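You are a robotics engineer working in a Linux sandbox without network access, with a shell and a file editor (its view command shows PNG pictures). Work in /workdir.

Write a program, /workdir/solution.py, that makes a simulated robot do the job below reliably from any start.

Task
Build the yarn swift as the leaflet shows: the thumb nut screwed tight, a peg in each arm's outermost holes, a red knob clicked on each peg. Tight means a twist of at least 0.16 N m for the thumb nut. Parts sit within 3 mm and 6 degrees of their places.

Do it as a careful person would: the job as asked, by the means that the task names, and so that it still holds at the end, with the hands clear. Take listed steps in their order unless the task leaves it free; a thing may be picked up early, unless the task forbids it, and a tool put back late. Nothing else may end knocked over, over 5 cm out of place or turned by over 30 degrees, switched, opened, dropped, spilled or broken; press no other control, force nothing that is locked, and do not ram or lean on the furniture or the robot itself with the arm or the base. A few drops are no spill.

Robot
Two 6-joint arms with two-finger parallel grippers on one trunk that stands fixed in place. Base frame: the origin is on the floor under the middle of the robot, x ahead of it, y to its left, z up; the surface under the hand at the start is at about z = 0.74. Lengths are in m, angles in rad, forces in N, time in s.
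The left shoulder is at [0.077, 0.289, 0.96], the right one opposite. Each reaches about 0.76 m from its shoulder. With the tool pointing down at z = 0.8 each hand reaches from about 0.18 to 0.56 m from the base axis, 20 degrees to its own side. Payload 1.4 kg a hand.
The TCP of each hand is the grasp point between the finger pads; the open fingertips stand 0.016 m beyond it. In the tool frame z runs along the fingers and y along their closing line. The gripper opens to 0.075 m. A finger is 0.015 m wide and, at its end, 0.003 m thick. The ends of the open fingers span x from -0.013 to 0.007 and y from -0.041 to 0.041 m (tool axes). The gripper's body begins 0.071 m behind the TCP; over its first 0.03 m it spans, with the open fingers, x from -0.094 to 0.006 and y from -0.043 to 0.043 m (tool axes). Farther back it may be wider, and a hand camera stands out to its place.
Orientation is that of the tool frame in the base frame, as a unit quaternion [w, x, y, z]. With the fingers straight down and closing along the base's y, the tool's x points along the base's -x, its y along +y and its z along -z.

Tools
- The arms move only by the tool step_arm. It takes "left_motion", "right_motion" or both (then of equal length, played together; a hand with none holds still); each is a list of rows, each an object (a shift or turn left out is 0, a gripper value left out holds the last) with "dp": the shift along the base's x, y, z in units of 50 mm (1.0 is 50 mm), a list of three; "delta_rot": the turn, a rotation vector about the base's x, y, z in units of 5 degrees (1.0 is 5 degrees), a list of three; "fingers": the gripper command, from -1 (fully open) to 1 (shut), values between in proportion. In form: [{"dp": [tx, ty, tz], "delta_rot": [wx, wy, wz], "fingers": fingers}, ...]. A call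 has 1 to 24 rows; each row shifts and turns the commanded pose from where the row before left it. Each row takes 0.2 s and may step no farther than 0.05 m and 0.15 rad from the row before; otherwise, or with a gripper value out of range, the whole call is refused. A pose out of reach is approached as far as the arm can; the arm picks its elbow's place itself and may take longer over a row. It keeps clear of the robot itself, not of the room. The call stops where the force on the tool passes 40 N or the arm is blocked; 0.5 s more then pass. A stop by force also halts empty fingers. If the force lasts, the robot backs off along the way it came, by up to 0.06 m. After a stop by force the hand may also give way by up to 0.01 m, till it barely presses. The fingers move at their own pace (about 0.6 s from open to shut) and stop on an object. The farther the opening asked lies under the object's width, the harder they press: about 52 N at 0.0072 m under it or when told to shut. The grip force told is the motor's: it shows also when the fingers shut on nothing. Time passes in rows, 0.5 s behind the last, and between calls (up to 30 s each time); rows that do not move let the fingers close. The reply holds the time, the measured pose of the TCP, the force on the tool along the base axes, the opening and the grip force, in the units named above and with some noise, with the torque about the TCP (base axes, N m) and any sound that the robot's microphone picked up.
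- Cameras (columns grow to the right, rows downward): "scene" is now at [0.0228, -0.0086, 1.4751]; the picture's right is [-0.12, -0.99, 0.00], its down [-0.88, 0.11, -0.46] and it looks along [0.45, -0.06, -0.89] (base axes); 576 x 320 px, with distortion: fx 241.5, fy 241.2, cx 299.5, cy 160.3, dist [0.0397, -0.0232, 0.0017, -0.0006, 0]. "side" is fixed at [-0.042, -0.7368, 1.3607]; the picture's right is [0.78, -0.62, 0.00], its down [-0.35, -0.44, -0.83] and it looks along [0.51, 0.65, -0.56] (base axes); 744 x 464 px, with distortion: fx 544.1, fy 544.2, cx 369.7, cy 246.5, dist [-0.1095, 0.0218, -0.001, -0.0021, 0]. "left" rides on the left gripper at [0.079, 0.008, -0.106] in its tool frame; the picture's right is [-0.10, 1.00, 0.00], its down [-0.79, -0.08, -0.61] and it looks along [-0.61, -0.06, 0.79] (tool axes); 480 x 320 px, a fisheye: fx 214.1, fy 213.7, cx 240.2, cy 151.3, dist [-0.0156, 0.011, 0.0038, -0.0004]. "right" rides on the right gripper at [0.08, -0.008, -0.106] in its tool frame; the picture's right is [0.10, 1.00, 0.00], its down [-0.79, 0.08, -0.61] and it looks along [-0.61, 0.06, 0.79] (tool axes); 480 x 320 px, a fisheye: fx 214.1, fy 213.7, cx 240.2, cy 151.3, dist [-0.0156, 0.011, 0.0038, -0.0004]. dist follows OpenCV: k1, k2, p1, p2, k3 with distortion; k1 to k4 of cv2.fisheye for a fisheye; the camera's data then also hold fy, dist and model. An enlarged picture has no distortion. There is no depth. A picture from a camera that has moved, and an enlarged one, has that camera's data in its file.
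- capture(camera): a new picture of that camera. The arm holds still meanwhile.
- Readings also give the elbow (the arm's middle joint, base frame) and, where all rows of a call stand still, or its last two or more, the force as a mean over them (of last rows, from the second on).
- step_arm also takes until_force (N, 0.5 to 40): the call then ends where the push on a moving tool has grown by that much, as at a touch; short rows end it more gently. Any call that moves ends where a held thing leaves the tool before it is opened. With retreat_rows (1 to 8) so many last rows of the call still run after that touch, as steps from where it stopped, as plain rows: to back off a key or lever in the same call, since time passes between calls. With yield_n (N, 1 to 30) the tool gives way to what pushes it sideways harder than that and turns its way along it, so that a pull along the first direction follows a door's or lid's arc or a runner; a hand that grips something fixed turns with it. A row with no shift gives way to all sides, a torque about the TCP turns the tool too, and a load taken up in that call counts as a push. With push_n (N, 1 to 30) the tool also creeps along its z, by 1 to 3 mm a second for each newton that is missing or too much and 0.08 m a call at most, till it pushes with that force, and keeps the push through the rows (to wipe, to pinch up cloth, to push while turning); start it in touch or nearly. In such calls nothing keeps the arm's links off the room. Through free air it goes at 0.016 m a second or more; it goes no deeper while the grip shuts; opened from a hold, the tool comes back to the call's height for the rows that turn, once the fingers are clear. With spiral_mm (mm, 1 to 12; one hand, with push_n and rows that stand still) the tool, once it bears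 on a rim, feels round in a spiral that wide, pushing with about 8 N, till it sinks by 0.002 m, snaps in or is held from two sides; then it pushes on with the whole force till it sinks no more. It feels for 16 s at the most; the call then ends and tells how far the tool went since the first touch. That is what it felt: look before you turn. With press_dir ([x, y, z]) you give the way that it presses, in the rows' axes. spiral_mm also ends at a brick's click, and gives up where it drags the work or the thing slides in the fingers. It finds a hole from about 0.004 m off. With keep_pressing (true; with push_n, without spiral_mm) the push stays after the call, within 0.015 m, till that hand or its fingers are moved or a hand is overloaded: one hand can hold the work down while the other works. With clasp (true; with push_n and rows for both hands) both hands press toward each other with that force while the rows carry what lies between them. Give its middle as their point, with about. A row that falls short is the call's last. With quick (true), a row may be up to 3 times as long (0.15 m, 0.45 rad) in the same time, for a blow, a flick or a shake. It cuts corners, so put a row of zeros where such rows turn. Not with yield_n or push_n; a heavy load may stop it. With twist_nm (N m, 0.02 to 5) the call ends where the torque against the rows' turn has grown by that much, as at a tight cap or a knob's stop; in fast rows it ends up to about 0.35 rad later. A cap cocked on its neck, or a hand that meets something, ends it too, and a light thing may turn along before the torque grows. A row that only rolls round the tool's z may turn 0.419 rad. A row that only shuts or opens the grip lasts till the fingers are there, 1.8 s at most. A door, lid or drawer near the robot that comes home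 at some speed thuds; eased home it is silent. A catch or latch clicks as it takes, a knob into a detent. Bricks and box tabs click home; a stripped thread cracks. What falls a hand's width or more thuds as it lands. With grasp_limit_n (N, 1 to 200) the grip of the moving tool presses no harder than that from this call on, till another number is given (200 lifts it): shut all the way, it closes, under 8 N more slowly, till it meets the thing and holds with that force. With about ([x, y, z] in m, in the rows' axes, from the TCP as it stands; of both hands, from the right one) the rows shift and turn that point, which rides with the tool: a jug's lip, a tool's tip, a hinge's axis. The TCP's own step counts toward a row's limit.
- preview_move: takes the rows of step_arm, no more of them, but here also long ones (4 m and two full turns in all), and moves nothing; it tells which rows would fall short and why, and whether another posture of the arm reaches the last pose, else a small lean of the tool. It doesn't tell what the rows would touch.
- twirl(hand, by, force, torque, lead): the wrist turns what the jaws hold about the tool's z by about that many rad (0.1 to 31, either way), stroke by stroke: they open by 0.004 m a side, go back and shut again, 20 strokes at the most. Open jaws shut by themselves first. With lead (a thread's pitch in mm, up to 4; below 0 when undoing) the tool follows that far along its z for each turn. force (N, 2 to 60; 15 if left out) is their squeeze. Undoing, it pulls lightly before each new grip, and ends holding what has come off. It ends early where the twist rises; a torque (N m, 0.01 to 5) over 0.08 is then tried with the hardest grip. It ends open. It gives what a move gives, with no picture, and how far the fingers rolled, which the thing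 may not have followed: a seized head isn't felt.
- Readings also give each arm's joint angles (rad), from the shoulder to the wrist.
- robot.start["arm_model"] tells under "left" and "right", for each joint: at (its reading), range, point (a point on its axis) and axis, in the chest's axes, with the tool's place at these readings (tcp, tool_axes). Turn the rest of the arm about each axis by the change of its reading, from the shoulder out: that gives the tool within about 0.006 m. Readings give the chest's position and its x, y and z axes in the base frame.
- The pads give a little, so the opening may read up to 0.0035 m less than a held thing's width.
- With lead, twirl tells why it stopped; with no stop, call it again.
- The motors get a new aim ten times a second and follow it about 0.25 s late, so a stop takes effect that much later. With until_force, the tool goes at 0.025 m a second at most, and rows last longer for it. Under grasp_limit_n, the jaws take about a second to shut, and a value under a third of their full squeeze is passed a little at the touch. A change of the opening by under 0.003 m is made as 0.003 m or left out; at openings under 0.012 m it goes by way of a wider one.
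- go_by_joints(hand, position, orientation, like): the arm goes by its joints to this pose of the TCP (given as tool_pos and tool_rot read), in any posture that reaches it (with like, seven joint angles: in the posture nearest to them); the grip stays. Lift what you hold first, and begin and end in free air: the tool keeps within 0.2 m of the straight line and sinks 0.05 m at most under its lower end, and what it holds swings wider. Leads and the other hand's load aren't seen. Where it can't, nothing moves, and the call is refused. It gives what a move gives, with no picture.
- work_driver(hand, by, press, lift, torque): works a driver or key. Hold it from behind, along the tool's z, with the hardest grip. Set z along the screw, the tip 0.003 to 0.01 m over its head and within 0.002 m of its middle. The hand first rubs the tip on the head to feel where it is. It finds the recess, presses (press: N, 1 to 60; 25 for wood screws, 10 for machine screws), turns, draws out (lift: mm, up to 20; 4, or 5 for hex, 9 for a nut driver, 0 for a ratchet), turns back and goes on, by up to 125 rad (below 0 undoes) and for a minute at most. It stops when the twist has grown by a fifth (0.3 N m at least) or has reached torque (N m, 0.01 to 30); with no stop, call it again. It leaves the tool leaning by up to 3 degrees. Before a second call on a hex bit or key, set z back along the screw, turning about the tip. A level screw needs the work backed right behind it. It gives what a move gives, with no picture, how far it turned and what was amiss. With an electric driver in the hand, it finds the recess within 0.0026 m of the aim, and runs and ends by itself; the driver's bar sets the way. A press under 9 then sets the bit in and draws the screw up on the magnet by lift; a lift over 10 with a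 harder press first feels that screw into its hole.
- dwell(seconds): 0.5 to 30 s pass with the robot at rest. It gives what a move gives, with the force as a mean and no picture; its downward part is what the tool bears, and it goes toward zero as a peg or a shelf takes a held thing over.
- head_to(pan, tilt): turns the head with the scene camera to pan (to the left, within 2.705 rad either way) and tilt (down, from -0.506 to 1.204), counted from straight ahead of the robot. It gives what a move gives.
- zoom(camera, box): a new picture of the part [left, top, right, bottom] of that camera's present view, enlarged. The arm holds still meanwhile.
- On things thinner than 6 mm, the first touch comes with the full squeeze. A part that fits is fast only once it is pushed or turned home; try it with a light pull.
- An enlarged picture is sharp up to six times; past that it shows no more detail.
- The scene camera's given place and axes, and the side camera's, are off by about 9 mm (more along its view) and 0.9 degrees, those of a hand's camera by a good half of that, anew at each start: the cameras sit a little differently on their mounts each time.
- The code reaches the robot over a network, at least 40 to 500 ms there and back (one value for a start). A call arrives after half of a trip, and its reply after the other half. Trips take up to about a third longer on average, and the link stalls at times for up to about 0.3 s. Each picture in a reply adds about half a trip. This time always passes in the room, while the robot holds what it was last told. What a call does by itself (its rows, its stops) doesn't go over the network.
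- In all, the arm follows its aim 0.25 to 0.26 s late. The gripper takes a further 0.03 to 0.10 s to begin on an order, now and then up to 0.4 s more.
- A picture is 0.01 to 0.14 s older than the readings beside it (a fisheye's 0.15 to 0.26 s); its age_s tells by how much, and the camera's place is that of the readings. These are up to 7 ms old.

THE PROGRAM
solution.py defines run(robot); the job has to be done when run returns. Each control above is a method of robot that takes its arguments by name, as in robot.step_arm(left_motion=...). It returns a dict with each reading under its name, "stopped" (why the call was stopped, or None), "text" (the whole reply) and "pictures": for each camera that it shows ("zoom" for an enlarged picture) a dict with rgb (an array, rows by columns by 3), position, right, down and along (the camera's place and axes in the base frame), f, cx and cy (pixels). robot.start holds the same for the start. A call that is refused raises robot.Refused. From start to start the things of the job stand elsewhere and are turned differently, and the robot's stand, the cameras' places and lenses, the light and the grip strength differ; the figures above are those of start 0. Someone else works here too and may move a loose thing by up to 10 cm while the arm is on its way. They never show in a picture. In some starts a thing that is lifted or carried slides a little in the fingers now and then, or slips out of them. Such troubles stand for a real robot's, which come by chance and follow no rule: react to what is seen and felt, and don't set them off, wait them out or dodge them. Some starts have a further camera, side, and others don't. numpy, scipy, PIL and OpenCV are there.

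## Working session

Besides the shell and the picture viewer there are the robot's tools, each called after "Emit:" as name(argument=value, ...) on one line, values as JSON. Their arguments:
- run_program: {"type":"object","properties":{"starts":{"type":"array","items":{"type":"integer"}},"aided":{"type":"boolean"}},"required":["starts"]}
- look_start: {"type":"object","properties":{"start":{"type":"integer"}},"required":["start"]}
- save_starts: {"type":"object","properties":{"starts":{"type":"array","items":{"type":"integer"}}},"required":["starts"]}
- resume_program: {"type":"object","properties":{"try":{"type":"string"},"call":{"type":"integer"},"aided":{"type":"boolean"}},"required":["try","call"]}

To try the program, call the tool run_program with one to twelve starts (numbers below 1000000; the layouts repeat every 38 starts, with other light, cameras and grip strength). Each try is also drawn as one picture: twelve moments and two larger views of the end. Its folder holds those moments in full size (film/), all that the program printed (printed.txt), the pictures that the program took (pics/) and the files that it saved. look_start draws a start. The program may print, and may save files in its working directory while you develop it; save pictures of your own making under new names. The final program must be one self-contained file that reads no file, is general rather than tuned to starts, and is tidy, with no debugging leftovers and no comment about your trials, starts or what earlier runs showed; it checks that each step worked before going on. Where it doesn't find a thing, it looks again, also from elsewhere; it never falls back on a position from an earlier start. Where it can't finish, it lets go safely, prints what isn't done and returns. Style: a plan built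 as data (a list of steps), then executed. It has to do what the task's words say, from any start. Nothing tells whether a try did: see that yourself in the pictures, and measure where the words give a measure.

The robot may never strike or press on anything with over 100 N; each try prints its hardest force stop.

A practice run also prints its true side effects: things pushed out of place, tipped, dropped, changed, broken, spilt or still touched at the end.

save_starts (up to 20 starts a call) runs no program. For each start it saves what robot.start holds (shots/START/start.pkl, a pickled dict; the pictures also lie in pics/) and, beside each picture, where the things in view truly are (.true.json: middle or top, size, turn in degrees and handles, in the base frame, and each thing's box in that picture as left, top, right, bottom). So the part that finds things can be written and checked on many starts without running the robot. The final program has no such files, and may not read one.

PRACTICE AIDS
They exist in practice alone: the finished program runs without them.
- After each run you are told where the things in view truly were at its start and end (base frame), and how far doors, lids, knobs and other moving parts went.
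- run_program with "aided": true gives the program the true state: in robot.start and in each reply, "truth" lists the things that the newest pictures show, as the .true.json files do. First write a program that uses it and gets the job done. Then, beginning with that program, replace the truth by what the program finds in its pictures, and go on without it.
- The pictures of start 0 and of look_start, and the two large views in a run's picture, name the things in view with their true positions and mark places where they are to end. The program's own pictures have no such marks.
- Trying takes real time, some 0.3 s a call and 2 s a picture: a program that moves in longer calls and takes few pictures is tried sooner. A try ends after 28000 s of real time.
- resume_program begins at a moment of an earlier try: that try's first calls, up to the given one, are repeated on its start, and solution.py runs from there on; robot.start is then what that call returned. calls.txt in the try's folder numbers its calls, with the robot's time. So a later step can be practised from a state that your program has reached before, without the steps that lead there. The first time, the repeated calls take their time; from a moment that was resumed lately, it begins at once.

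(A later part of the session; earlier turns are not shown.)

```bash
cd /workdir && cat src/f_bench.py src/g_hands.py
```

```text
# --------------------------------------------------------------------------- looking

KIT = [*BARS, "spacer", "washer", "nut"] + ["peg", "knob"] * 4
# kind: what it goes on, its height there, and how far over that it meets bolt, hole or pin
FITS = {"cross foot": ("foot", 0.0, 0.081), "spacer": ("foot", 0.018, 0.072),
        "washer": ("foot", 0.052, 0.038), "lower arm": ("foot", 0.058, 0.032),
        "upper arm": ("lower arm", 0.0, 0.023), "nut": ("foot", 0.0845, 0.0055),
        "peg": ("arms", 0.003, 0.015), "knob": ("peg", 0.082, 0.007)}
LAPPED = ("cross foot", "upper arm")                      # these drop into their base's notch
PADS = np.array([-1, 0, 9]) * MM                          # the middle of the pads, in the tool's axes
IN_HAND = spread([1.5, 0.5, 3], [0.7, 3, 0.7])             # how a part may sit between the fingers
PLAY = {"lower arm": spread(0.4, [2, 2, 3]), "upper arm": spread(0.3, 0.7),     # and on its base
        "peg": spread([0.3, 0.3, 1], [1.2, 1.2, 0.1]), "nut": spread([0.4, 0.4, 1.5], 0.1)}


def zoom_box(lens, P, magnify):
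    """The part of a camera's view around a point given in its axes."""
    half = (np.full(2, lens.size[1]) if lens.fisheye else lens.size) / 2 / magnify
    middle = np.clip(lens.project(P), half, lens.size - half)
    return [int(round(v)) for v in (*(middle - half), *(middle + half))]


class Bench:
    """What is known of the things on the table, and the ways to look at them."""

    def __init__(self, robot):
        self.robot = robot
        self.arms = [Arm(robot, hand) for hand in ("left", "right")]
        self.bodies = []
        self.platform = Body("platform", pose())
        self.head_error = pose()

    def all(self, kind):
        return [body for body in self.bodies if body.kind == kind]

    def one(self, kind):
        if not self.all(kind):
            raise Setback(f"the {kind} is not to be seen")
        return self.all(kind)[0]

    def built(self, kind):
        return [body for body in self.all(kind) if body.base is not None]

    def loose(self, kind):
        return [body for body in self.all(kind) if body.base is None]

    def seats(self, kind):
        """The empty seats for a kind of part, each as its base and its pose on that."""
        on, z, _ = FITS[kind]
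        if kind == "peg":
            seats = [(bar, flat(side * HOLES[-1] * MM, 0, z)) for bar in self.swift()[1:] for side in (1, -1)]
        elif kind == "knob":
            seats = [(peg, flat(0, 0, z)) for peg in self.built("peg")]
        else:
            yaws = range(0, 180, 15) if kind == "lower arm" else [90 * (kind in LAPPED)]
            seats = [(self.one(on), flat(0, 0, z, yaw * DEG)) for yaw in yaws]
        return [(base, seat) for base, seat in seats if not any(
            rider.kind == kind and np.linalg.norm((rider.home - seat)[:2, 3]) < 0.01 for rider in base.riders)]

    def swift(self):
        """The parts of the swift that can move against each other or the board."""
        return self.all("foot") + self.built("lower arm") + self.built("upper arm")

    def missing(self):
        """The kinds of the parts that are neither on the table nor in a hand."""
        known = self.bodies + [arm.load for arm in self.arms if arm.load]
        return list((Counter(KIT) - Counter(body.kind for body in known)).elements())

    def forget(self, body):
        self.bodies = [other for other in self.bodies if other not in body.family]
        body.mount(None)

    def around(self, arm=None):
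        hand = [gripper(arm.opening)] + [arm.load] * bool(arm.load) if arm else []
        return self.bodies + [self.platform] + hand

    def seek(self, sight, bodies, body, span):
        """Searches about for a body that has moved. Feet and arms share the bolt but turn apart."""
        if body.carried:
            return sight.seek(body, bodies, Y, PADS, np.arange(-40, 41, 4) * DEG, 0.014)
        rotors = self.built("lower arm") if body in self.swift() else []
        for rotor in rotors:
            rotor.mount(None)
        turns = np.arange(-45, 46, 1.5) * DEG if body.kind in BARS else np.zeros(1)
        sight.seek(body, bodies, Z, body.p, turns, span, max(0.003, span / 20))
        for rotor in rotors:
            foot = self.one("foot")
            foot.place(shifted(foot.T, (body.p - foot.p) * [1, 1, 0]))
            rotor.mount(foot, flat(0, 0, rotor.p[2] - foot.p[2], yaw_of(rotor.T) - yaw_of(foot.T)))

    def adjust(self, sight, bodies, free, span=0.021):
        """Fits the camera and the free bodies; searches about for those that do not agree."""
        def fit():
            for body in free:
                body.cov = (carry_over(IN_HAND, body.T) + spread([0, 0, 2], 0) if body.carried
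                            else PLAY[body.kind] if body.base else on_top(body.T))
            return sight.fit(bodies, free, (7, 5, 4, 3, 3), only=[b for b in bodies if b.kind != "gripper"])

        agreement, swift = fit(), self.swift()
        for body in sorted(free, key=lambda b: b not in swift[1:]):
            group = [b for b in body.family if body in swift[1:] or not set(b.chain) & set(swift[1:])]
            support = sum(b.support * b.seen for b in group) / max(sum(b.seen for b in group), 1)
            if sum(b.seen for b in group) < 20 or support > 0.5 or body.base and body not in swift[:2]:
                continue
            camera, states = sight.C, [dict(vars(b)) for b in bodies]
            self.seek(sight, bodies, body, span)
            again = fit()
            if sum((b.support - support - 0.1) * b.seen for b in group) > 0:
                agreement = again
            else:
                sight.C = camera
                for other, state in zip(bodies, states):
                    vars(other).update(state)
        return agreement

    def overview(self):
        """Pictures of the head's camera: the whole, and each half of the board enlarged."""
        view = View(self.robot.capture(camera="scene")["pictures"]["scene"])
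        sight = Sight([view], view.T @ self.head_error, spread(9, 1))
        board = self.bodies[0].T if self.bodies else find_board(sight)
        if board is None:
            raise Setback("the board is not to be seen")
        for side in (1, -1):
            corners = list(itertools.product((-0.2, 0.21), (-0.04 * side, 0.46 * side), (0, 0.04)))
            uv = view.project(apply(inv(sight.C) @ board, corners))
            part = zoom_box(view, view.rays([(uv.min(0) + uv.max(0)) / 2])[0],
                            max(1.5, (view.size / np.ptp(uv, axis=0)).min()))
            sight.views.append(View(self.robot.zoom(camera="scene", box=part)["pictures"]["zoom"]))
        if not self.bodies:
            first = [Body("board", board)]
            first += Search(sight, first + [self.platform]).find(BARS, 0.35)
            for body in first:
                body.cov = on_top(body.T, 15, 2)
            if sight.fit(first + [self.platform], first, (8, 6, 4, 3, 3)) < 0.45:
                raise Setback("the board does not look as it should")
            self.bodies, self.head_error = first[:1], inv(view.T) @ sight.C
        return sight

    def shoot(self, arm, close=None, wide=True, magnify=2.0):
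        """Takes the hand camera's whole view and one enlarged around a point in the room."""
        views = []
        if wide:
            views.append(View(self.robot.capture(camera=arm.hand)["pictures"][arm.hand]))
        if close is not None:
            part = zoom_box(arm.lens, apply(inv(arm.T @ arm.mount), close), magnify)
            views.append(View(self.robot.zoom(camera=arm.hand, box=part)["pictures"]["zoom"]))
        moved = arm.since_look()
        return Sight(views, arm.T @ arm.mount, spread(1 + 4 * moved, 0.3 + 1.5 * moved), arm.mount)

    def orient(self, arm, sight):
        """Finds where the camera stands from the room's edges in its whole view."""
        bodies, guess, tries = self.around(arm), sight.C, []
        for span in (max(2 * np.sqrt(sight.cov[3, 3]), 2 * DEG), 7 * DEG, 12 * DEG):
            sight.C = guess
            sight.aim(bodies, span)
            tries.append((sight.fit(bodies, (), (9, 6, 4), only=self.bodies, start=guess), sight.C))
            if tries[-1][0] > 0.45:
                break
        sight.C = max(tries, key=lambda t: t[0])[1]

    def look(self, arm, close=None, free=(), wide=False):
        """Fits the hand's pose and that of the free bodies to new pictures of its camera."""
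        far = arm.since_look() > 0.15
        sight, bodies = self.shoot(arm, close, wide or far or close is None), self.around(arm)
        if far:
            self.orient(arm, sight)
        if arm.load in free and (wide or far):
            sight.seek(arm.load, bodies, Y, PADS, np.arange(-8, 9, 4) * DEG, 0.012)
        if self.adjust(sight, bodies, list(free)) < 0.2:
            raise Setback(f"the {arm.hand} camera does not show what it should")
        arm.correct(sight.C @ inv(arm.mount))
        return sight

    def calibrate(self, arm):
        """Finds how the camera sits on its hand, from the fingers in its view."""
        sight = self.shoot(arm, apply(arm.T, [0, 0, -0.005]), magnify=1.6)
        self.orient(arm, sight)
        hand = gripper(arm.opening)
        sight.seek(hand, self.bodies + [hand], Z, PADS, np.zeros(1), 0.016)
        sight.fit(self.bodies + [hand], [hand], (8, 6, 4, 3, 2), camera=False, only=[hand])
        if hand.support < 0.45:
            raise Setback(f"the {arm.hand} camera does not show its fingers")
        sight.mount = arm.mount = inv(hand.T) @ arm.mount
        arm.correct(sight.C @ inv(arm.mount))
        return sight

    def inspect(self, arm, part):
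        """Looks at a loose part from close by, and finds it anew if it is not where it was."""
        before = part.T
        sight = self.look(arm, part.middle, [part], wide=True)
        search = Search(sight, [body for body in self.around(arm) if body is not part])
        best = search.trial(part.kind, inv(search.board.T) @ part.T)
        if part.kind not in BARS:
            best = search.resettle(best)
            if best.support < 0.4 or best.total < 15:
                best = max([best] + search.trials([part.kind]), key=lambda body: body.merit)
        elif best.support < 0.85:
            best = max([best] + search.trials([part.kind]), key=lambda bar: bar.support * min(bar.seen, 150))
        if best.support < 0.25 or best.total < 10:
            self.forget(part)
            raise Setback(f"the {part.kind} is not where it was")
        part.T = spun_like(best.T, before, np.pi if part.kind in BARS else 1e-9)


# --------------------------------------------------------------------------- choosing grasps

DOWN = np.diag([-1.0, 1.0, -1.0])
RAISE = np.array([0, -1, 0, 1, 0, 0])                     # lifts the tool and leaves its lean
PARK = {"left": (0.25, 0.36, 1.02), "right": (0.25, -0.38, 1.02)}
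# where a hand looks from, in the board's frame: x, y to its own side, and its turn inward
VANTAGES = ((-0.1, 0.22, 70), (-0.1, 0.08, 20), (-0.08, 0.33, 0), (-0.02, 0.25, -50))
# kind: width between the fingers, height of the fingertips over the part's underside
GRIPS = {**{kind: (0.030, 0.003) for kind in BARS}, "spacer": (0.040, 0.003), "washer": (0.034, 0.0015),
         "nut": (0.027, 0.005), "peg": (0.014, 0.045), "knob": (0.024, 0.0025)}
GAPE = 0.016                                              # room round a part between the open fingers
HOVER = pose(-Z * 0.05)                                   # from a grasp back to where the hand looks at it
Plan = namedtuple("Plan", "cost arm part stance at seat put", defaults=[None] * 6)


def hand_solids(opening, load=None):
    solids = gripper(opening).solids + SHAPES["camera"]
    return solids + ([solid.moved(load.T) for solid in load.solids] if load else [])


def grasp(kind, pitch, along=0.0):
    """The tool's pose in a part's frame; a pitch above zero leans the wrist back."""
    height = GRIPS[kind][1] + 0.007 * (np.cos(pitch) + abs(np.sin(pitch)))
    return pose((along, 0, height), turn(-Y * pitch) @ DOWN) @ pose(-PADS)


@functools.cache
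def grasps(kind, askew):
    """Costs of the ways to hold a kind of part, and these ways."""
    if kind in BARS:
        offsets = {"foot": (38, 55, -38), "lower arm": (25, 35, -25, -35, -45)}.get(kind, (28, 38, -38, -48))
        ways = [(0.002 * pitch ** 2 + 0.02 * abs(along) + (along < 0), grasp(kind, pitch * DEG, along * MM))
                for pitch in range(-8, 33, 8) for along in offsets]
    else:
        ways = [(0.002 * (pitch - 8) ** 2 + 1.5 * (abs(pitch) > 40), grasp(kind, pitch * DEG))
                for pitch in range(-44, 45, 8)]
        ways += [(0.08 * pitch + 0.2 * back, grasp(kind, side * pitch * DEG, -side * back * MM))
                 for pitch in range(52, 93, 5) for side in (1, -1) if askew
                 for back in ((4.5,) if kind == "peg" else (0, 3.5))]
    if kind == "washer":                                  # on its post it can be taken deeper
        ways += [(cost - 1.5, shifted(T, -Z * 0.004)) for cost, T in ways]
    part = Room([Body(kind, pose())])
    ways = [way for way in ways if part.gap(SHAPES["gripper"] + SHAPES["camera"], way[1]) > 0.004]
    return tuple(map(np.array, zip(*ways)))


def spins(kind):
    """The turns about its own z that leave a part looking the same."""
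    return [flat(0, 0, 0, yaw) for yaw in np.arange(0, 360, 180 if kind in BARS else 15) * DEG]


def strain(arm, poses):
    """How awkward each tool pose is for an arm; inf where it is out of reach."""
    costs = np.full(poses.shape[:-2], np.inf)
    likely = (poses[..., 2, 2] < -0.4) & (arm.chain.distance(poses[..., :3, 3]) < 0.75)
    if likely.any():
        q, margin = arm.solve(poses[likely])
        room = np.maximum(np.minimum(q - arm.chain.low, arm.chain.high - q), 0.01)
        cost = 0.1 * q[:, 5] ** 2 + (0.05 / room).sum(1) + 0.3 / room[:, 2]
        cost[(margin < 0.06) | (room[:, 2] < 0.33)] = np.inf
        read_poses = arm.chain.forward(q)[0]
        for k in np.flatnonzero(np.isfinite(cost) & (read_poses[:, 0, 3] < 0.33)):
            if (SHAPES["platform"][0].gap(apply(read_poses[k], HAND_POINTS)) < PLATFORM_GAP).any():
                cost[k] = np.inf
        costs[likely] = cost
    return costs


HAND_POINTS = np.vstack([solid.samples[::2] for solid in hand_solids(0.045)])
PLATFORM_GAP = np.where(HAND_POINTS[:, 0] > 0.05, 0.01, 0.021)       # the camera may come closer


@contextlib.contextmanager
def supposing(body, T):
    before = body.T
    body.place(T)
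    try:
        yield
    finally:
        body.place(before)


class Hands(Bench):
    """Getting about without touching anything."""

    def room(self, *but, arm=None):
        """What a hand has to keep off; given an arm, the other hand is part of it."""
        things = [body for body in self.around() if body not in but]
        things += [Body("leaflet", board.T) for board in self.all("board")]
        for other in self.arms:
            if arm not in (None, other):
                things.append(Body("gripper", other.T))
                things[-1].solids = hand_solids(other.opening, other.load)
        return Room(things)

    def clutter(self, *but, above=0.003):
        """A function that tells how far points are, seen from above, from what stands on the board."""
        points = np.vstack([solid.samples for solid in self.room(*but).solids])
        tree = cKDTree(points[points[:, 2] > TOP + above, :2])
        return lambda where: tree.query(np.asarray(where)[..., :2])[0]

    def travel(self, arm, goal, grip=None):
        """Goes to a tool pose by a way that is lifted just enough to clear everything."""
        q, margin = arm.solve(goal)
        if margin[0] < 0:
            raise Setback(f"the {arm.hand} hand does not reach that far")
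        solids, room = hand_solids(max(arm.opening, grip or 0), arm.load), self.room(arm=arm)
        ends = np.array([arm.q, q[0]])
        poses, J = arm.forward(ends)
        heights, rates = poses[:, 2, 3], np.maximum(J[:, 2] @ RAISE, 0.1)
        allowed = np.array([room.gap(solids, T) - 0.002 for T in poses])
        best = (-np.inf,)
        for level in np.arange(heights.min(), heights.max() + 0.2, 0.02):
            high = ends + np.outer(np.maximum(level - heights, 0) / rates, RAISE)
            high = np.clip(high, np.minimum(arm.chain.low + 0.03, ends), np.maximum(arm.chain.high - 0.03, ends))
            corners = [c for c, end in zip(high, ends) if np.abs(c - end).max() > 1e-3] + [ends[1]]
            short = 0.0
            for T in arm.forward(arm.sweep(*corners, pace=0.015))[0]:
                away = np.linalg.norm(poses[:, :3, 3] - T[:3, 3], axis=1)
                need = min(0.018, *(allowed + 0.2 * np.maximum(away - 0.03, 0)))
                short = min(short, room.gap(solids, T, need) - need)
                if short <= best[0]:
                    break
            best = max(best, (short, corners), key=lambda way: way[0])
            if short == 0:
                break
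        if best[0] < -0.008:
            raise Setback(f"the {arm.hand} hand finds no clear way")
        arm.follow(arm.sweep(*best[1]), grip)
        if np.linalg.norm(arm.T[:3, 3] - goal[:3, 3]) > 0.025:
            raise Setback(f"the {arm.hand} hand did not arrive")

    def park(self, but=None):
        """Takes the hands out of the way."""
        for arm in self.arms:
            place = np.array(PARK[arm.hand])
            if arm is not but and np.linalg.norm(arm.T[:3, 3] - place) > 0.04:
                self.travel(arm, pose(place, turn(Z * arm.chain.bearing(place)) @ DOWN))

    def view_from(self, arm, x, y, inward):
        """Takes an empty hand high over the board and gives what its camera shows."""
        side = 1 if arm.hand == "left" else -1
        place = apply(self.one("board").T, (x, side * y, 0.18))
        place[0] = max(place[0], 0.3)
        ways = np.array([pose(place, turn(-Z * side * inward * DEG) @ turn(-Y * pitch * DEG) @ DOWN)
                         for pitch in (0, 10, 20, 30)])
        self.park(but=arm)
        self.travel(arm, ways[np.isfinite(strain(arm, ways)).argmax()], OPEN)
        if arm.calibrated:
            return self.look(arm, place * [1, 1, 0] + Z * TOP, self.swift())
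        sight, arm.calibrated = self.calibrate(arm), True
        return sight

    def take_stock(self):
        """Takes the hands away, follows a swift that has moved and forgets parts that are gone."""
        self.park()
        sight = self.overview()
        self.adjust(sight, self.around(), self.swift() + self.built("peg"), 0.11)
        for part in self.bodies[1:]:
            if (part.kind in ("peg", "knob") or not part.base and not part.riders) and part in self.bodies:
                if Search(sight, self.around()).gain(part)[1] < -0.03 and part.support < 0.3:
                    self.forget(part)

    def survey(self, kind=None):
        """Looks for all parts whose place is not known, from more and more viewpoints; in the
        end also whether a part of that kind has dropped into its seat."""
        self.park()
        searches = [(self.overview(), None)]
        self.bodies += Search(searches[0][0], self.around()).find(self.missing())
        for vantage, arm in itertools.product(VANTAGES, self.arms):
            if arm.load is None and (self.missing() or not arm.calibrated):
                with contextlib.suppress(Setback):
                    sight = self.view_from(arm, *vantage)
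                    self.bodies += Search(sight, self.around(arm)).find(self.missing())
                    searches.append((sight, arm))
        for sight, arm in searches:
            self.bodies += Search(sight, self.around(arm)).find(self.missing(), 0.3)
        for (sight, arm), (base, seat) in itertools.product(searches, self.seats(kind) if kind else []):
            if kind in self.missing():
                part = Search(sight, self.around(arm)).trial(kind, inv(self.bodies[0].T) @ base.T @ seat)
                if part.support > 0.55 and part.seen > 20 and part.total > 15:
                    part.mount(base, spun_like(seat, inv(base.T) @ part.T) if kind == "lower arm" else seat)
                    self.bodies.append(part)

    @staticmethod
    def first_clear(poses, starts, costs, opening, room):
        """The cheapest of some tool poses that the hand can come to from its start."""
        solids = hand_solids(opening)
        for k in np.argsort(costs)[:np.isfinite(costs).sum()]:
            way = (starts[k] - poses[k])[:3, 3]
            if all(room.gap(solids, shifted(poses[k], way * t), 0.002) > 0.0012 for t in (0, 0.25, 0.6, 1)):
                return costs[k], k
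        return np.inf, 0

    def best_put(self, arm, puts, costs, opening, entry, room):
        """The easiest of some tool poses to come down to from the height entry."""
        starts = nudged(puts, np.r_[Z * (entry + 0.02), 0, 0, 0])
        return self.first_clear(puts, starts, costs + strain(arm, np.array([puts, starts])).sum(0), opening, room)

    @staticmethod
    def places(kind, seats, leans):
        """All poses that put a part on one of the seats: their costs, seats' numbers and poses."""
        radius = extent(kind)[0]
        found = [(cost + 0.003 * lean ** 2, k,
                  T @ spin @ pose(Z * radius * abs(np.sin(lean * DEG)), turn(Y * lean * DEG)))
                 for k, (cost, T) in enumerate(seats) for spin in spins(kind) for lean in leans]
        return map(np.array, zip(*found))

    @staticmethod
    def stances(part):
        """All poses that a part may be taken to have, and the hand's extra roll: with costs."""
        if part.kind in BARS:
            return [(0.01 * roll ** 2, part.T @ spin,
                     pose(Z * 0.02 * abs(np.sin(roll * DEG)), turn(X * roll * DEG)))
                    for spin in spins(part.kind) for roll in (0, 5, -5, 10, -10, 14, -14, 18, -18)]
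        ends, middle = [part.T], Z * extent(part.kind)[1] / 2
        if part.kind in ("spacer", "nut") and part.lying:
            ends.append(part.T @ turned(pose(), X * np.pi, middle))
        stances = [(0, T @ spin, pose()) for T in ends for spin in spins(part.kind)]
        if part.askew and not part.lying:                 # the closing fingers right it
            stances += [(8 * abs(roll), T, turned(pose(), X * roll, middle)) for _, T, _ in stances
                        for roll in -np.arcsin(T[2, 1]) * np.array([0.5, 1]) if abs(roll) > 5 * DEG]
        return stances

    def choose(self, part, seats, entry, leans=(0,)):
        """The easiest way to take a part and put it on one of the seats, (cost, pose) pairs,
        coming down from the height entry."""
        best, room, width = Plan(np.inf), self.room(part), GRIPS[part.kind][0]
        above = Room(self.bodies[:1] + [body for body in self.swift()[1:] if body is not part])
        if not seats or above.gap(part.solids, shifted(part.T, Z * (0.066 - extent(part.kind)[1] / 2))) < 0.006:
            return best
        grasp_costs, ways = grasps(part.kind, part.askew)
        place_costs, numbers, places = self.places(part.kind, seats, leans)
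        stance_costs, stances, rolls = map(np.array, zip(*self.stances(part)))
        picks = (stances @ rolls)[None] @ ways[:, None]
        for arm in self.arms:
            pick_costs = grasp_costs[:, None] + stance_costs + strain(arm, np.array([picks, picks @ HOVER])).sum(0)
            for g in np.argsort(pick_costs.min(1)):
                if pick_costs[g].min() + place_costs.min() + 0.7 >= best.cost:
                    break
                put_cost, k = self.best_put(arm, places @ ways[g], place_costs, width + 0.012, entry, room)
                if put_cost + pick_costs[g].min() < best.cost:
                    pick_cost, j = self.first_clear(picks[g], picks[g] @ HOVER, pick_costs[g], width + GAPE, room)
                    if put_cost + pick_cost < best.cost:
                        best = Plan(put_cost + pick_cost, arm, part, stances[j], picks[g, j], numbers[k], places[k])
        return best

    def choose_put(self, arm, seats, entry, leans=(0,)):
        """The easiest pose on one of the seats for the part that a hand holds."""
        costs, numbers, places = self.places(arm.load.kind, seats, leans)
        cost, k = self.best_put(arm, places @ inv(arm.load.T), costs, arm.opening + 0.012, entry, self.room())
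        return Plan(cost, arm, arm.load, seat=numbers[k], put=places[k])

    def free_spots(self, part, near):
        """A few places on the board where a part is in nobody's way and easy to take."""
        clutter, board = self.clutter(part), self.one("board").T
        radius, hubs = extent(part.kind)[0], [foot.p for foot in self.all("foot") if foot is not part]
        length = np.ptp(np.vstack([solid.corners for solid in part.solids])[:, 0]) / 2 - radius
        line = np.linspace(-length, length, 13)[:, None] * X
        spots = []
        for x, y, yaw in itertools.product(np.arange(-0.11, 0.15, 0.04), np.arange(-0.36, 0.37, 0.04),
                                           np.arange(0, 180, 15 if part.kind in BARS else 180) * DEG):
            T = board @ flat(x, y, 0, yaw)
            points, local = apply(T, line), apply(flat(x, y, 0, yaw), line)[:, :2] / MM
            gap = clutter(points).min() - radius
            if gap > 0.014 and T[0, 3] > 0.25 and ((local > MAT[:, 0]) & (local < MAT[:, 1])).all():
                reach = min(arm.chain.distance(T[:3, 3]) for arm in self.arms)
                spots.append((3 * np.linalg.norm(T[:3, 3] - near) + 15 * abs(reach - 0.33)
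                              + 100 * max(0, 0.035 - gap)
                              + sum(40 * max(0, 0.23 - np.linalg.norm(T[:3, 3] - hub)) for hub in hubs), T))
        return sorted(spots, key=lambda spot: spot[0])[:12 if part.kind in BARS else 3]
```

```bash
cd /workdir && cat src/h_skills.py
```

```text
# --------------------------------------------------------------------------- handling the parts

LEANS = (0, 12, -12, 22, -22, 32, -32)                 # a part set down so askew still falls upright
ASKEW = {"spacer": 1.2, "washer": 3, "nut": 2, "peg": 2, "knob": 2.5}     # degrees it may lean going on
NUT_HOME, THREAD = 0.077, 0.00125
SNUG, TIGHT, FIRM = 0.13, 0.19, 0.27                      # N m on the nut, beyond the wrist's friction
ROCK = 6 * DEG                                            # how far the arms give way to a push


class Fitter(Hands):
    """Taking, setting down, turning and fitting."""

    def __init__(self, robot):
        super().__init__(robot)
        self.wound, self.idle = 0.0, []                   # the nut's turns, and the twists that they took

    def take(self, plan):
        """Picks a part up; gives False, with the hand over it, if it lies otherwise than planned."""
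        arm, part, width = plan.arm, plan.part, GRIPS[plan.part.kind][0]
        part.T, offset = plan.stance, inv(plan.stance) @ plan.at
        self.park(but=arm)
        self.travel(arm, plan.at @ HOVER, width + GAPE)
        self.inspect(arm, part)
        change = untwist(inv(plan.stance) @ part.T)
        if np.linalg.norm(change[:3]) > 0.008 or np.linalg.norm(change[3:]) > 6 * DEG:
            return False
        at = part.T @ offset
        arm.move(shifted(at, Z * 0.002), pace=0.015)
        if arm.trim(at, PADS, np.diag([2 * MM, 2 * MM, 1.5 * MM] + [1.5 * DEG] * 3), 5) > 3:
            raise Setback(f"the {arm.hand} hand does not get round the {part.kind}")
        arm.grip(0)
        if not -0.0045 < arm.opening - width < 0.002:
            raise Setback(f"the fingers have not closed on the {part.kind}")
        T = inv(arm.T) @ part.T
        axis = T[:3, 1] if part.kind in BARS else T[:3, 2]
        T = turned(T, swing(axis, Y * axis if part.kind in BARS else axis - Y * axis), PADS)
        self.forget(part)
        part.T = part.home = shifted(T, -Y * T[1, 3])
        part.carried, part.solids, arm.load = True, part.solids + SHADED.get(part.kind, []), part
        arm.move(shifted(arm.T, 0.035 * (Z if part.kind in (*BARS, *FIXTURES) else -arm.T[:3, 2])), pace=0.012)
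        return True

    def let_go(self, arm, rise):
        part, arm.load = arm.load, None
        part = Body(part.kind, arm.T @ part.T)
        self.bodies.append(part)
        arm.grip(arm.opening + 0.013)
        arm.move(shifted(arm.T, Z * rise), pace=0.02)
        return part

    def set_down(self, arm, seats):
        """Stands the part in a hand on one of some places on the board."""
        part = arm.load
        leans = (0,) if part.kind in BARS else LEANS
        plan = self.choose_put(arm, seats, 0.01, leans) if seats else Plan(np.inf)
        if plan.cost == np.inf:
            raise Setback(f"there is no place to set the {part.kind} down")
        self.travel(arm, shifted(plan.put, Z * 0.03) @ inv(part.T))
        self.look(arm, apply(arm.T, part.middle), [part])
        arm.move(shifted(plan.put, -Z * 0.003) @ inv(part.T), pace=0.01, free=False)
        part = self.let_go(arm, 0.05)
        part.T = flat(*part.middle[:2], TOP, yaw_of(part.T))
        self.inspect(arm, part)

    def put_aside(self, arm):
        self.set_down(arm, self.free_spots(arm.load, arm.T[:3, 3]))

    def relocate(self, part):
        """Stands a part that is awkward to take upright on a free spot."""
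        spots, leans = self.free_spots(part, part.p), (0,) if part.kind in BARS else LEANS
        plan = self.choose(part, spots, 0.01, leans)
        if plan.cost < np.inf:
            if self.take(plan):
                self.set_down(plan.arm, spots)
            return
        for rotor, angle in itertools.product(self.built("lower arm"), (45, 22, -22, 90)):
            with supposing(rotor, rotor.T @ flat(0, 0, 0, angle * DEG)):
                plan = self.choose(part, spots, 0.01, leans)
            if plan.cost < np.inf:
                self.turn_arms(angle * DEG)
                return self.relocate(part)
        raise Setback(f"no hand can take the {part.kind}")

    def pushes(self, angle):
        """Ways to turn the arms with the side of the shut fingers: costs, hands and tool poses."""
        rotor, sign = self.one("lower arm"), np.sign(angle)
        corners = np.vstack([solid.samples for solid in gripper(0).solids])
        spokes = yaw_of(rotor.T) + np.arange(0, 4, 1 if self.built("upper arm") else 2) * np.pi / 2
        for arm in self.arms:
            ways, costs = [], []
            for skew, pitch in itertools.product(range(-90, 91, 30), (0, 12, 24)):
                R = turn(Z * (arm.chain.bearing(rotor.p) + skew * DEG)) @ turn(-Y * pitch * DEG) @ DOWN
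                points = corners @ R.T
                tips = points[points[:, 2] < points[:, 2].min() + 0.016]
                for spoke, radius in itertools.product(spokes, (0.075, 0.11)):
                    ways.append([])
                    costs.append(0.002 * pitch ** 2 + 0.5 * (radius < 0.1))
                    for step in np.r_[-sign * 0.014 / radius, np.linspace(0, angle, 5)]:
                        out = heading(spoke + step)
                        ahead = sign * np.cross(Z, out)
                        ways[-1].append(pose(rotor.p + radius * out - (0.015 + (tips @ ahead).max()) * ahead
                                             + Z * (0.002 - tips[:, 2].min()), R))
            ways = np.array(ways)
            lifted = nudged(ways[:, [0, -1]], np.r_[Z * 0.04, 0, 0, 0])
            costs = costs + 3 * strain(arm, np.concatenate([ways, lifted], 1)).mean(1)
            yield from ((cost, arm, way) for cost, way in zip(costs, ways) if cost < np.inf)

    def push_arms(self, angle):
        """Turns the arms in one push; gives False if no hand can."""
        rotor, rooms, solids = self.one("lower arm"), [], hand_solids(0)
        for step in np.r_[0, np.linspace(0, angle, 5)]:
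            with supposing(rotor, rotor.T @ flat(0, 0, 0, step)):
                rooms.append(self.room(*self.swift()[1:]))
        for _, arm, way in sorted(self.pushes(angle), key=lambda push: push[0]):
            if arm.load is None and all(room.gap(solids, shifted(T, Z * rise), 0.012) > 0.01
                                        for room, T in zip(rooms, way) for rise in (0, 0.04)):
                break
        else:
            return False
        self.park(but=arm)
        self.travel(arm, shifted(way[0], Z * 0.04), 0)
        before = flat(*rotor.p, yaw_of(rotor.T))
        self.look(arm, free=self.swift())
        if abs(wrap(yaw_of(rotor.T) - yaw_of(before))) < 4 * DEG:
            way = nudged(way, np.r_[rotor.p - before[:3, 3], 0, 0, 0])
            arm.move(way[0], pace=0.015)
            arm.follow(np.vstack([arm.line(*way[1:], pace=0.008)]), free=False)
            arm.move(shifted(arm.T, unit(way[-2, :3, 3] - way[-1, :3, 3]) * 0.003 + Z * 0.04), pace=0.02)
            rotor.place(flat(*rotor.p, yaw_of(before) + angle))
            self.look(arm, free=self.swift())
        return True

    def turn_arms(self, angle, within=7 * DEG):
        """Turns the arms about the bolt by an angle."""
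        rotor, foot = self.one("lower arm"), self.one("foot")
        left, most = angle, 100 * DEG
        goal = yaw_of(rotor.T) - yaw_of(foot.T) + angle
        for _ in range(10):
            if abs(left) < within:
                return
            if not self.push_arms(left / np.ceil(abs(left) / most)):
                most /= 2
            left = wrap(goal - yaw_of(rotor.T) + yaw_of(foot.T))
        raise Setback("the arms do not turn as they should")

    def line_up(self, arm, base, seat, entry):
        """Brings the part in a hand over its seat, so that the shoulder alone lowers it in."""
        part, free = arm.load, [arm.load] + list(dict.fromkeys(self.swift() + base.chain))
        for attempt in range(5):
            self.look(arm, apply(base.T @ seat, Z * entry), free,
                      wide=attempt == 0 or part.kind in BARS)
            if base.support < 0.2 and base.seen > 30:
                raise Setback(f"the {base.kind} is not where it was")
            q = arm.solve(shifted(base.T @ seat, Z * entry) @ inv(part.T), arm.q)[0][0]
            motion = arm.forward(q)[1][0][:, 1]
            motion, rate = motion / motion[2], np.eye(6)[1] / motion[2]
            askew, spin = ASKEW.get(part.kind, 1.5) * DEG, (1.5 if part.kind in LAPPED else 8) * DEG
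            slack = np.diag([0.6 * MM, 0.6 * MM, 0, askew, askew, spin])
            slack[2], before = 0.002 * motion, arm.q
            left = arm.trim(arm.forward(q + 0.0055 * rate)[0][0], part.p, slack)
            if attempt and left < 1.6 and np.abs(arm.q - before).max() < 0.012:
                break
        return rate

    def insert(self, arm, base, seat):
        """Fits the part in a hand to its seat and lets go of it."""
        part, entry = arm.load, FITS[arm.load.kind][2]
        plan = self.choose_put(arm, [(0, base.T @ seat)], entry)
        part.tries += 1
        if plan.cost == np.inf:
            raise Setback(f"the {arm.hand} hand does not reach the {part.kind}'s place")
        seat = inv(base.T) @ plan.put

        def tool(height):
            return shifted(base.T @ seat, Z * height) @ inv(part.T)

        def height():
            return (arm.T @ part.T - base.T @ seat)[2, 3]

        finish = {"peg": self.press_peg, "knob": self.press_knob}.get(part.kind, self.slide_down)
        self.travel(arm, tool(entry + 0.02))
        for _ in range(4):
            rate = self.line_up(arm, base, seat, entry)
            path = [arm.q - rate * (height() - entry + 0.007) * t for t in (1 / 3, 2 / 3, 1)]
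            arm.follow(path, free=False)
            if height() > entry - 0.003:
                arm.follow(path[-1:], free=False, push=4)
            if finish(arm, tool, height):
                break
            print(f"the {part.kind} did not go in; once more")
            arm.move(tool(max(height(), 0) + 0.005), tool(entry + 0.012), pace=0.012, free=False)
        else:
            raise Setback(f"the {part.kind} does not go in")
        part = self.let_go(arm, 0.045 if part.kind in ("peg", "knob") else max(entry + 0.012, 0.03))
        part.mount(base, spun_like(seat, inv(base.T) @ part.T) if part.kind == "lower arm" else seat)
        free = dict.fromkeys(self.swift() + [body for body in part.chain if body.kind in PLAY])
        self.look(arm, part.middle, list(free), wide=True)
        if part.support < 0.2 and part.seen > 10:
            self.forget(part)
            raise Setback(f"the {part.kind} is not seen in its place")

    def slide_down(self, arm, tool, height):
        """Lowers a part that has met the bolt's end down the bolt."""
        part, entry = arm.load, FITS[arm.load.kind][2]
        if height() > entry - 0.002:
            return False
        for level in (0.014, -0.004) if part.kind in LAPPED else (-0.004,):
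            for aim in np.linspace(height(), level, int(abs(height() - level) / 0.02) + 2)[1:]:
                arm.move(tool(aim), pace=0.008, free=False)
                if height() > max(aim, 0) + 0.011:
                    return False
            if level > 0:
                self.look(arm, apply(arm.T, part.p), [part] + self.swift())
                arm.trim(tool(level), part.p, np.diag([2 * MM, 2 * MM, 3 * MM, 2 * DEG, 2 * DEG, 0.8 * DEG]), 4)
        tips = apply(inv(part.T), np.vstack([solid.corners for solid in FINGERS[1]]))[:, 2].min()
        if height() + min(tips, 0) > 0.002:
            arm.move(tool(-0.004), free=False, push=5)
            arm.follow([arm.q], free=False)
        return height() + min(tips, 0) < 0.0045

    def rocked(self, T, tilt):
        """A tool pose at an arm's end, when the arms have given way by a tilt."""
        hub = self.one("lower arm").p
        return turned(T, np.cross(Z, unit((T[:3, 3] - hub) * [1, 1, 0])) * tilt, hub)

    def press_peg(self, arm, tool, height):
        """Pushes a peg home; one that has missed its hole stands too high at the arms' stop."""
        path = arm.line(tool(0.002), self.rocked(tool(0), ROCK), pace=0.006)
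        arm.follow(path, free=False)
        if height() > -0.013:
            arm.follow(path[-1:], free=False, push=4)
        if height() > -0.0115:
            return False
        arm.follow(path[-1:], free=False, push=9)
        arm.move(self.rocked(tool(0), DEG), pace=0.008, free=False)
        return True

    def press_knob(self, arm, tool, height):
        """Presses a knob on, harder and harder, till it is heard to snap."""
        arm.heard = ""
        path = arm.line(self.rocked(tool(0), ROCK), pace=0.006)
        arm.follow(path, free=False)
        for push in (12, 18, 23, 28):
            arm.follow(path[-1:], free=False, push=push)
            if "snap" in arm.heard or "click" in arm.heard:
                arm.follow(path[-1:], free=False)
                arm.move(self.rocked(tool(0), DEG), pace=0.008, free=False)
                return True
        return False

    def stroke(self, nut):
        """The hand, grasp and yaws of the longest clockwise turn that can be given the nut."""
        best = (-np.inf,)
        for arm, pitch in itertools.product(self.arms, range(0, 25, 6)):
            yaws, way = arm.chain.bearing(nut.p) + np.arange(135, -136, -7.5) * DEG, grasp("nut", pitch * DEG)
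            poses = np.array([[flat(*nut.p[:2], TOP + z, yaw) @ way for z in (NUT_HOME, 0.105)] for yaw in yaws])
            runs = itertools.groupby(zip(np.isfinite(strain(arm, poses)).all(1), yaws), key=lambda r: r[0])
            for run in ([yaw for _, yaw in group] for ok, group in runs if ok):
                best = max(best, (len(run) - 0.4 * pitch, arm, way, np.array(run)), key=lambda b: b[0])
        if len(best) == 1 or len(best[3]) < 6:
            raise Setback("no hand can turn the nut")
        return best[1:]

    def wind(self, arm, path):
        """One stroke on the gripped nut. Once it is snug, it is pressed hard, so that the feet
        hold on the board, and turned on. Gives the steps made and the twist then reached."""
        done, twists = 0, []
        while done < len(path) - 1 and len(twists) < 5 and max(twists, default=0) < FIRM:
            steps = 2 if twists else 4 if self.wound > 4.4 or not self.idle else 16
            arm.follow(path[done + 1:done + 1 + steps], free=False, push=17 if twists else 9)
            done = min(done + steps, len(path) - 1)
            twist = arm.twist - np.median(self.idle or [min(arm.twist, 0.25)])
            if twists or twist > SNUG:
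                twists.append(twist)
            else:
                self.idle.append(arm.twist)
            if twists and self.wound < 3.5:
                raise Setback("the nut binds before it is down")
        return done, max(twists[1:] + [twist for twist in twists if twist > FIRM], default=0)

    def screw(self, nut):
        """Screws the nut down, stroke by stroke, till it is tight."""
        foot, free = nut.base, self.swift() + [nut]
        arm, way, yaws = self.stroke(nut)

        def tool(yaw, rise=0.002):
            return flat(*(nut.p + Z * rise), yaw) @ way

        self.park(but=arm)
        self.travel(arm, tool(yaws[0], 0.025), 0.055)
        self.look(arm, nut.middle, free, wide=True)
        arm.move(tool(yaws[0]), pace=0.012)
        self.look(arm, nut.middle, free)
        for _ in range(int(10 * 2 * np.pi / np.ptp(yaws))):
            arm.trim(tool(yaws[0]), PADS, np.diag([1.5 * MM] * 3 + [1.5 * DEG] * 2 + [8 * DEG]), 3)
            arm.grip(0)
            if abs(arm.opening - GRIPS["nut"][0]) > 0.003:
                raise Setback("the fingers have not closed on the nut")
            done, twist = self.wind(arm, arm.solve([tool(yaw) for yaw in yaws])[0])
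            arm.follow([arm.q], free=False)
            arm.grip(0.055)
            turns = (yaws[0] - yaws[done]) / (2 * np.pi)
            self.wound += turns
            nut.mount(foot, flat(0, 0, max(NUT_HOME, nut.seat[2, 3] - THREAD * turns)))
            arm.follow(arm.solve([tool(yaw, 0.004) for yaw in yaws[done::-1]])[0])
            self.look(arm, nut.middle, free, wide=self.wound > 4.4)
            if twist > TIGHT and nut.seat[2, 3] < NUT_HOME + 0.004:
                arm.move(tool(yaws[0], 0.025), pace=0.015)
                return
        raise Setback("the nut does not come tight")
```

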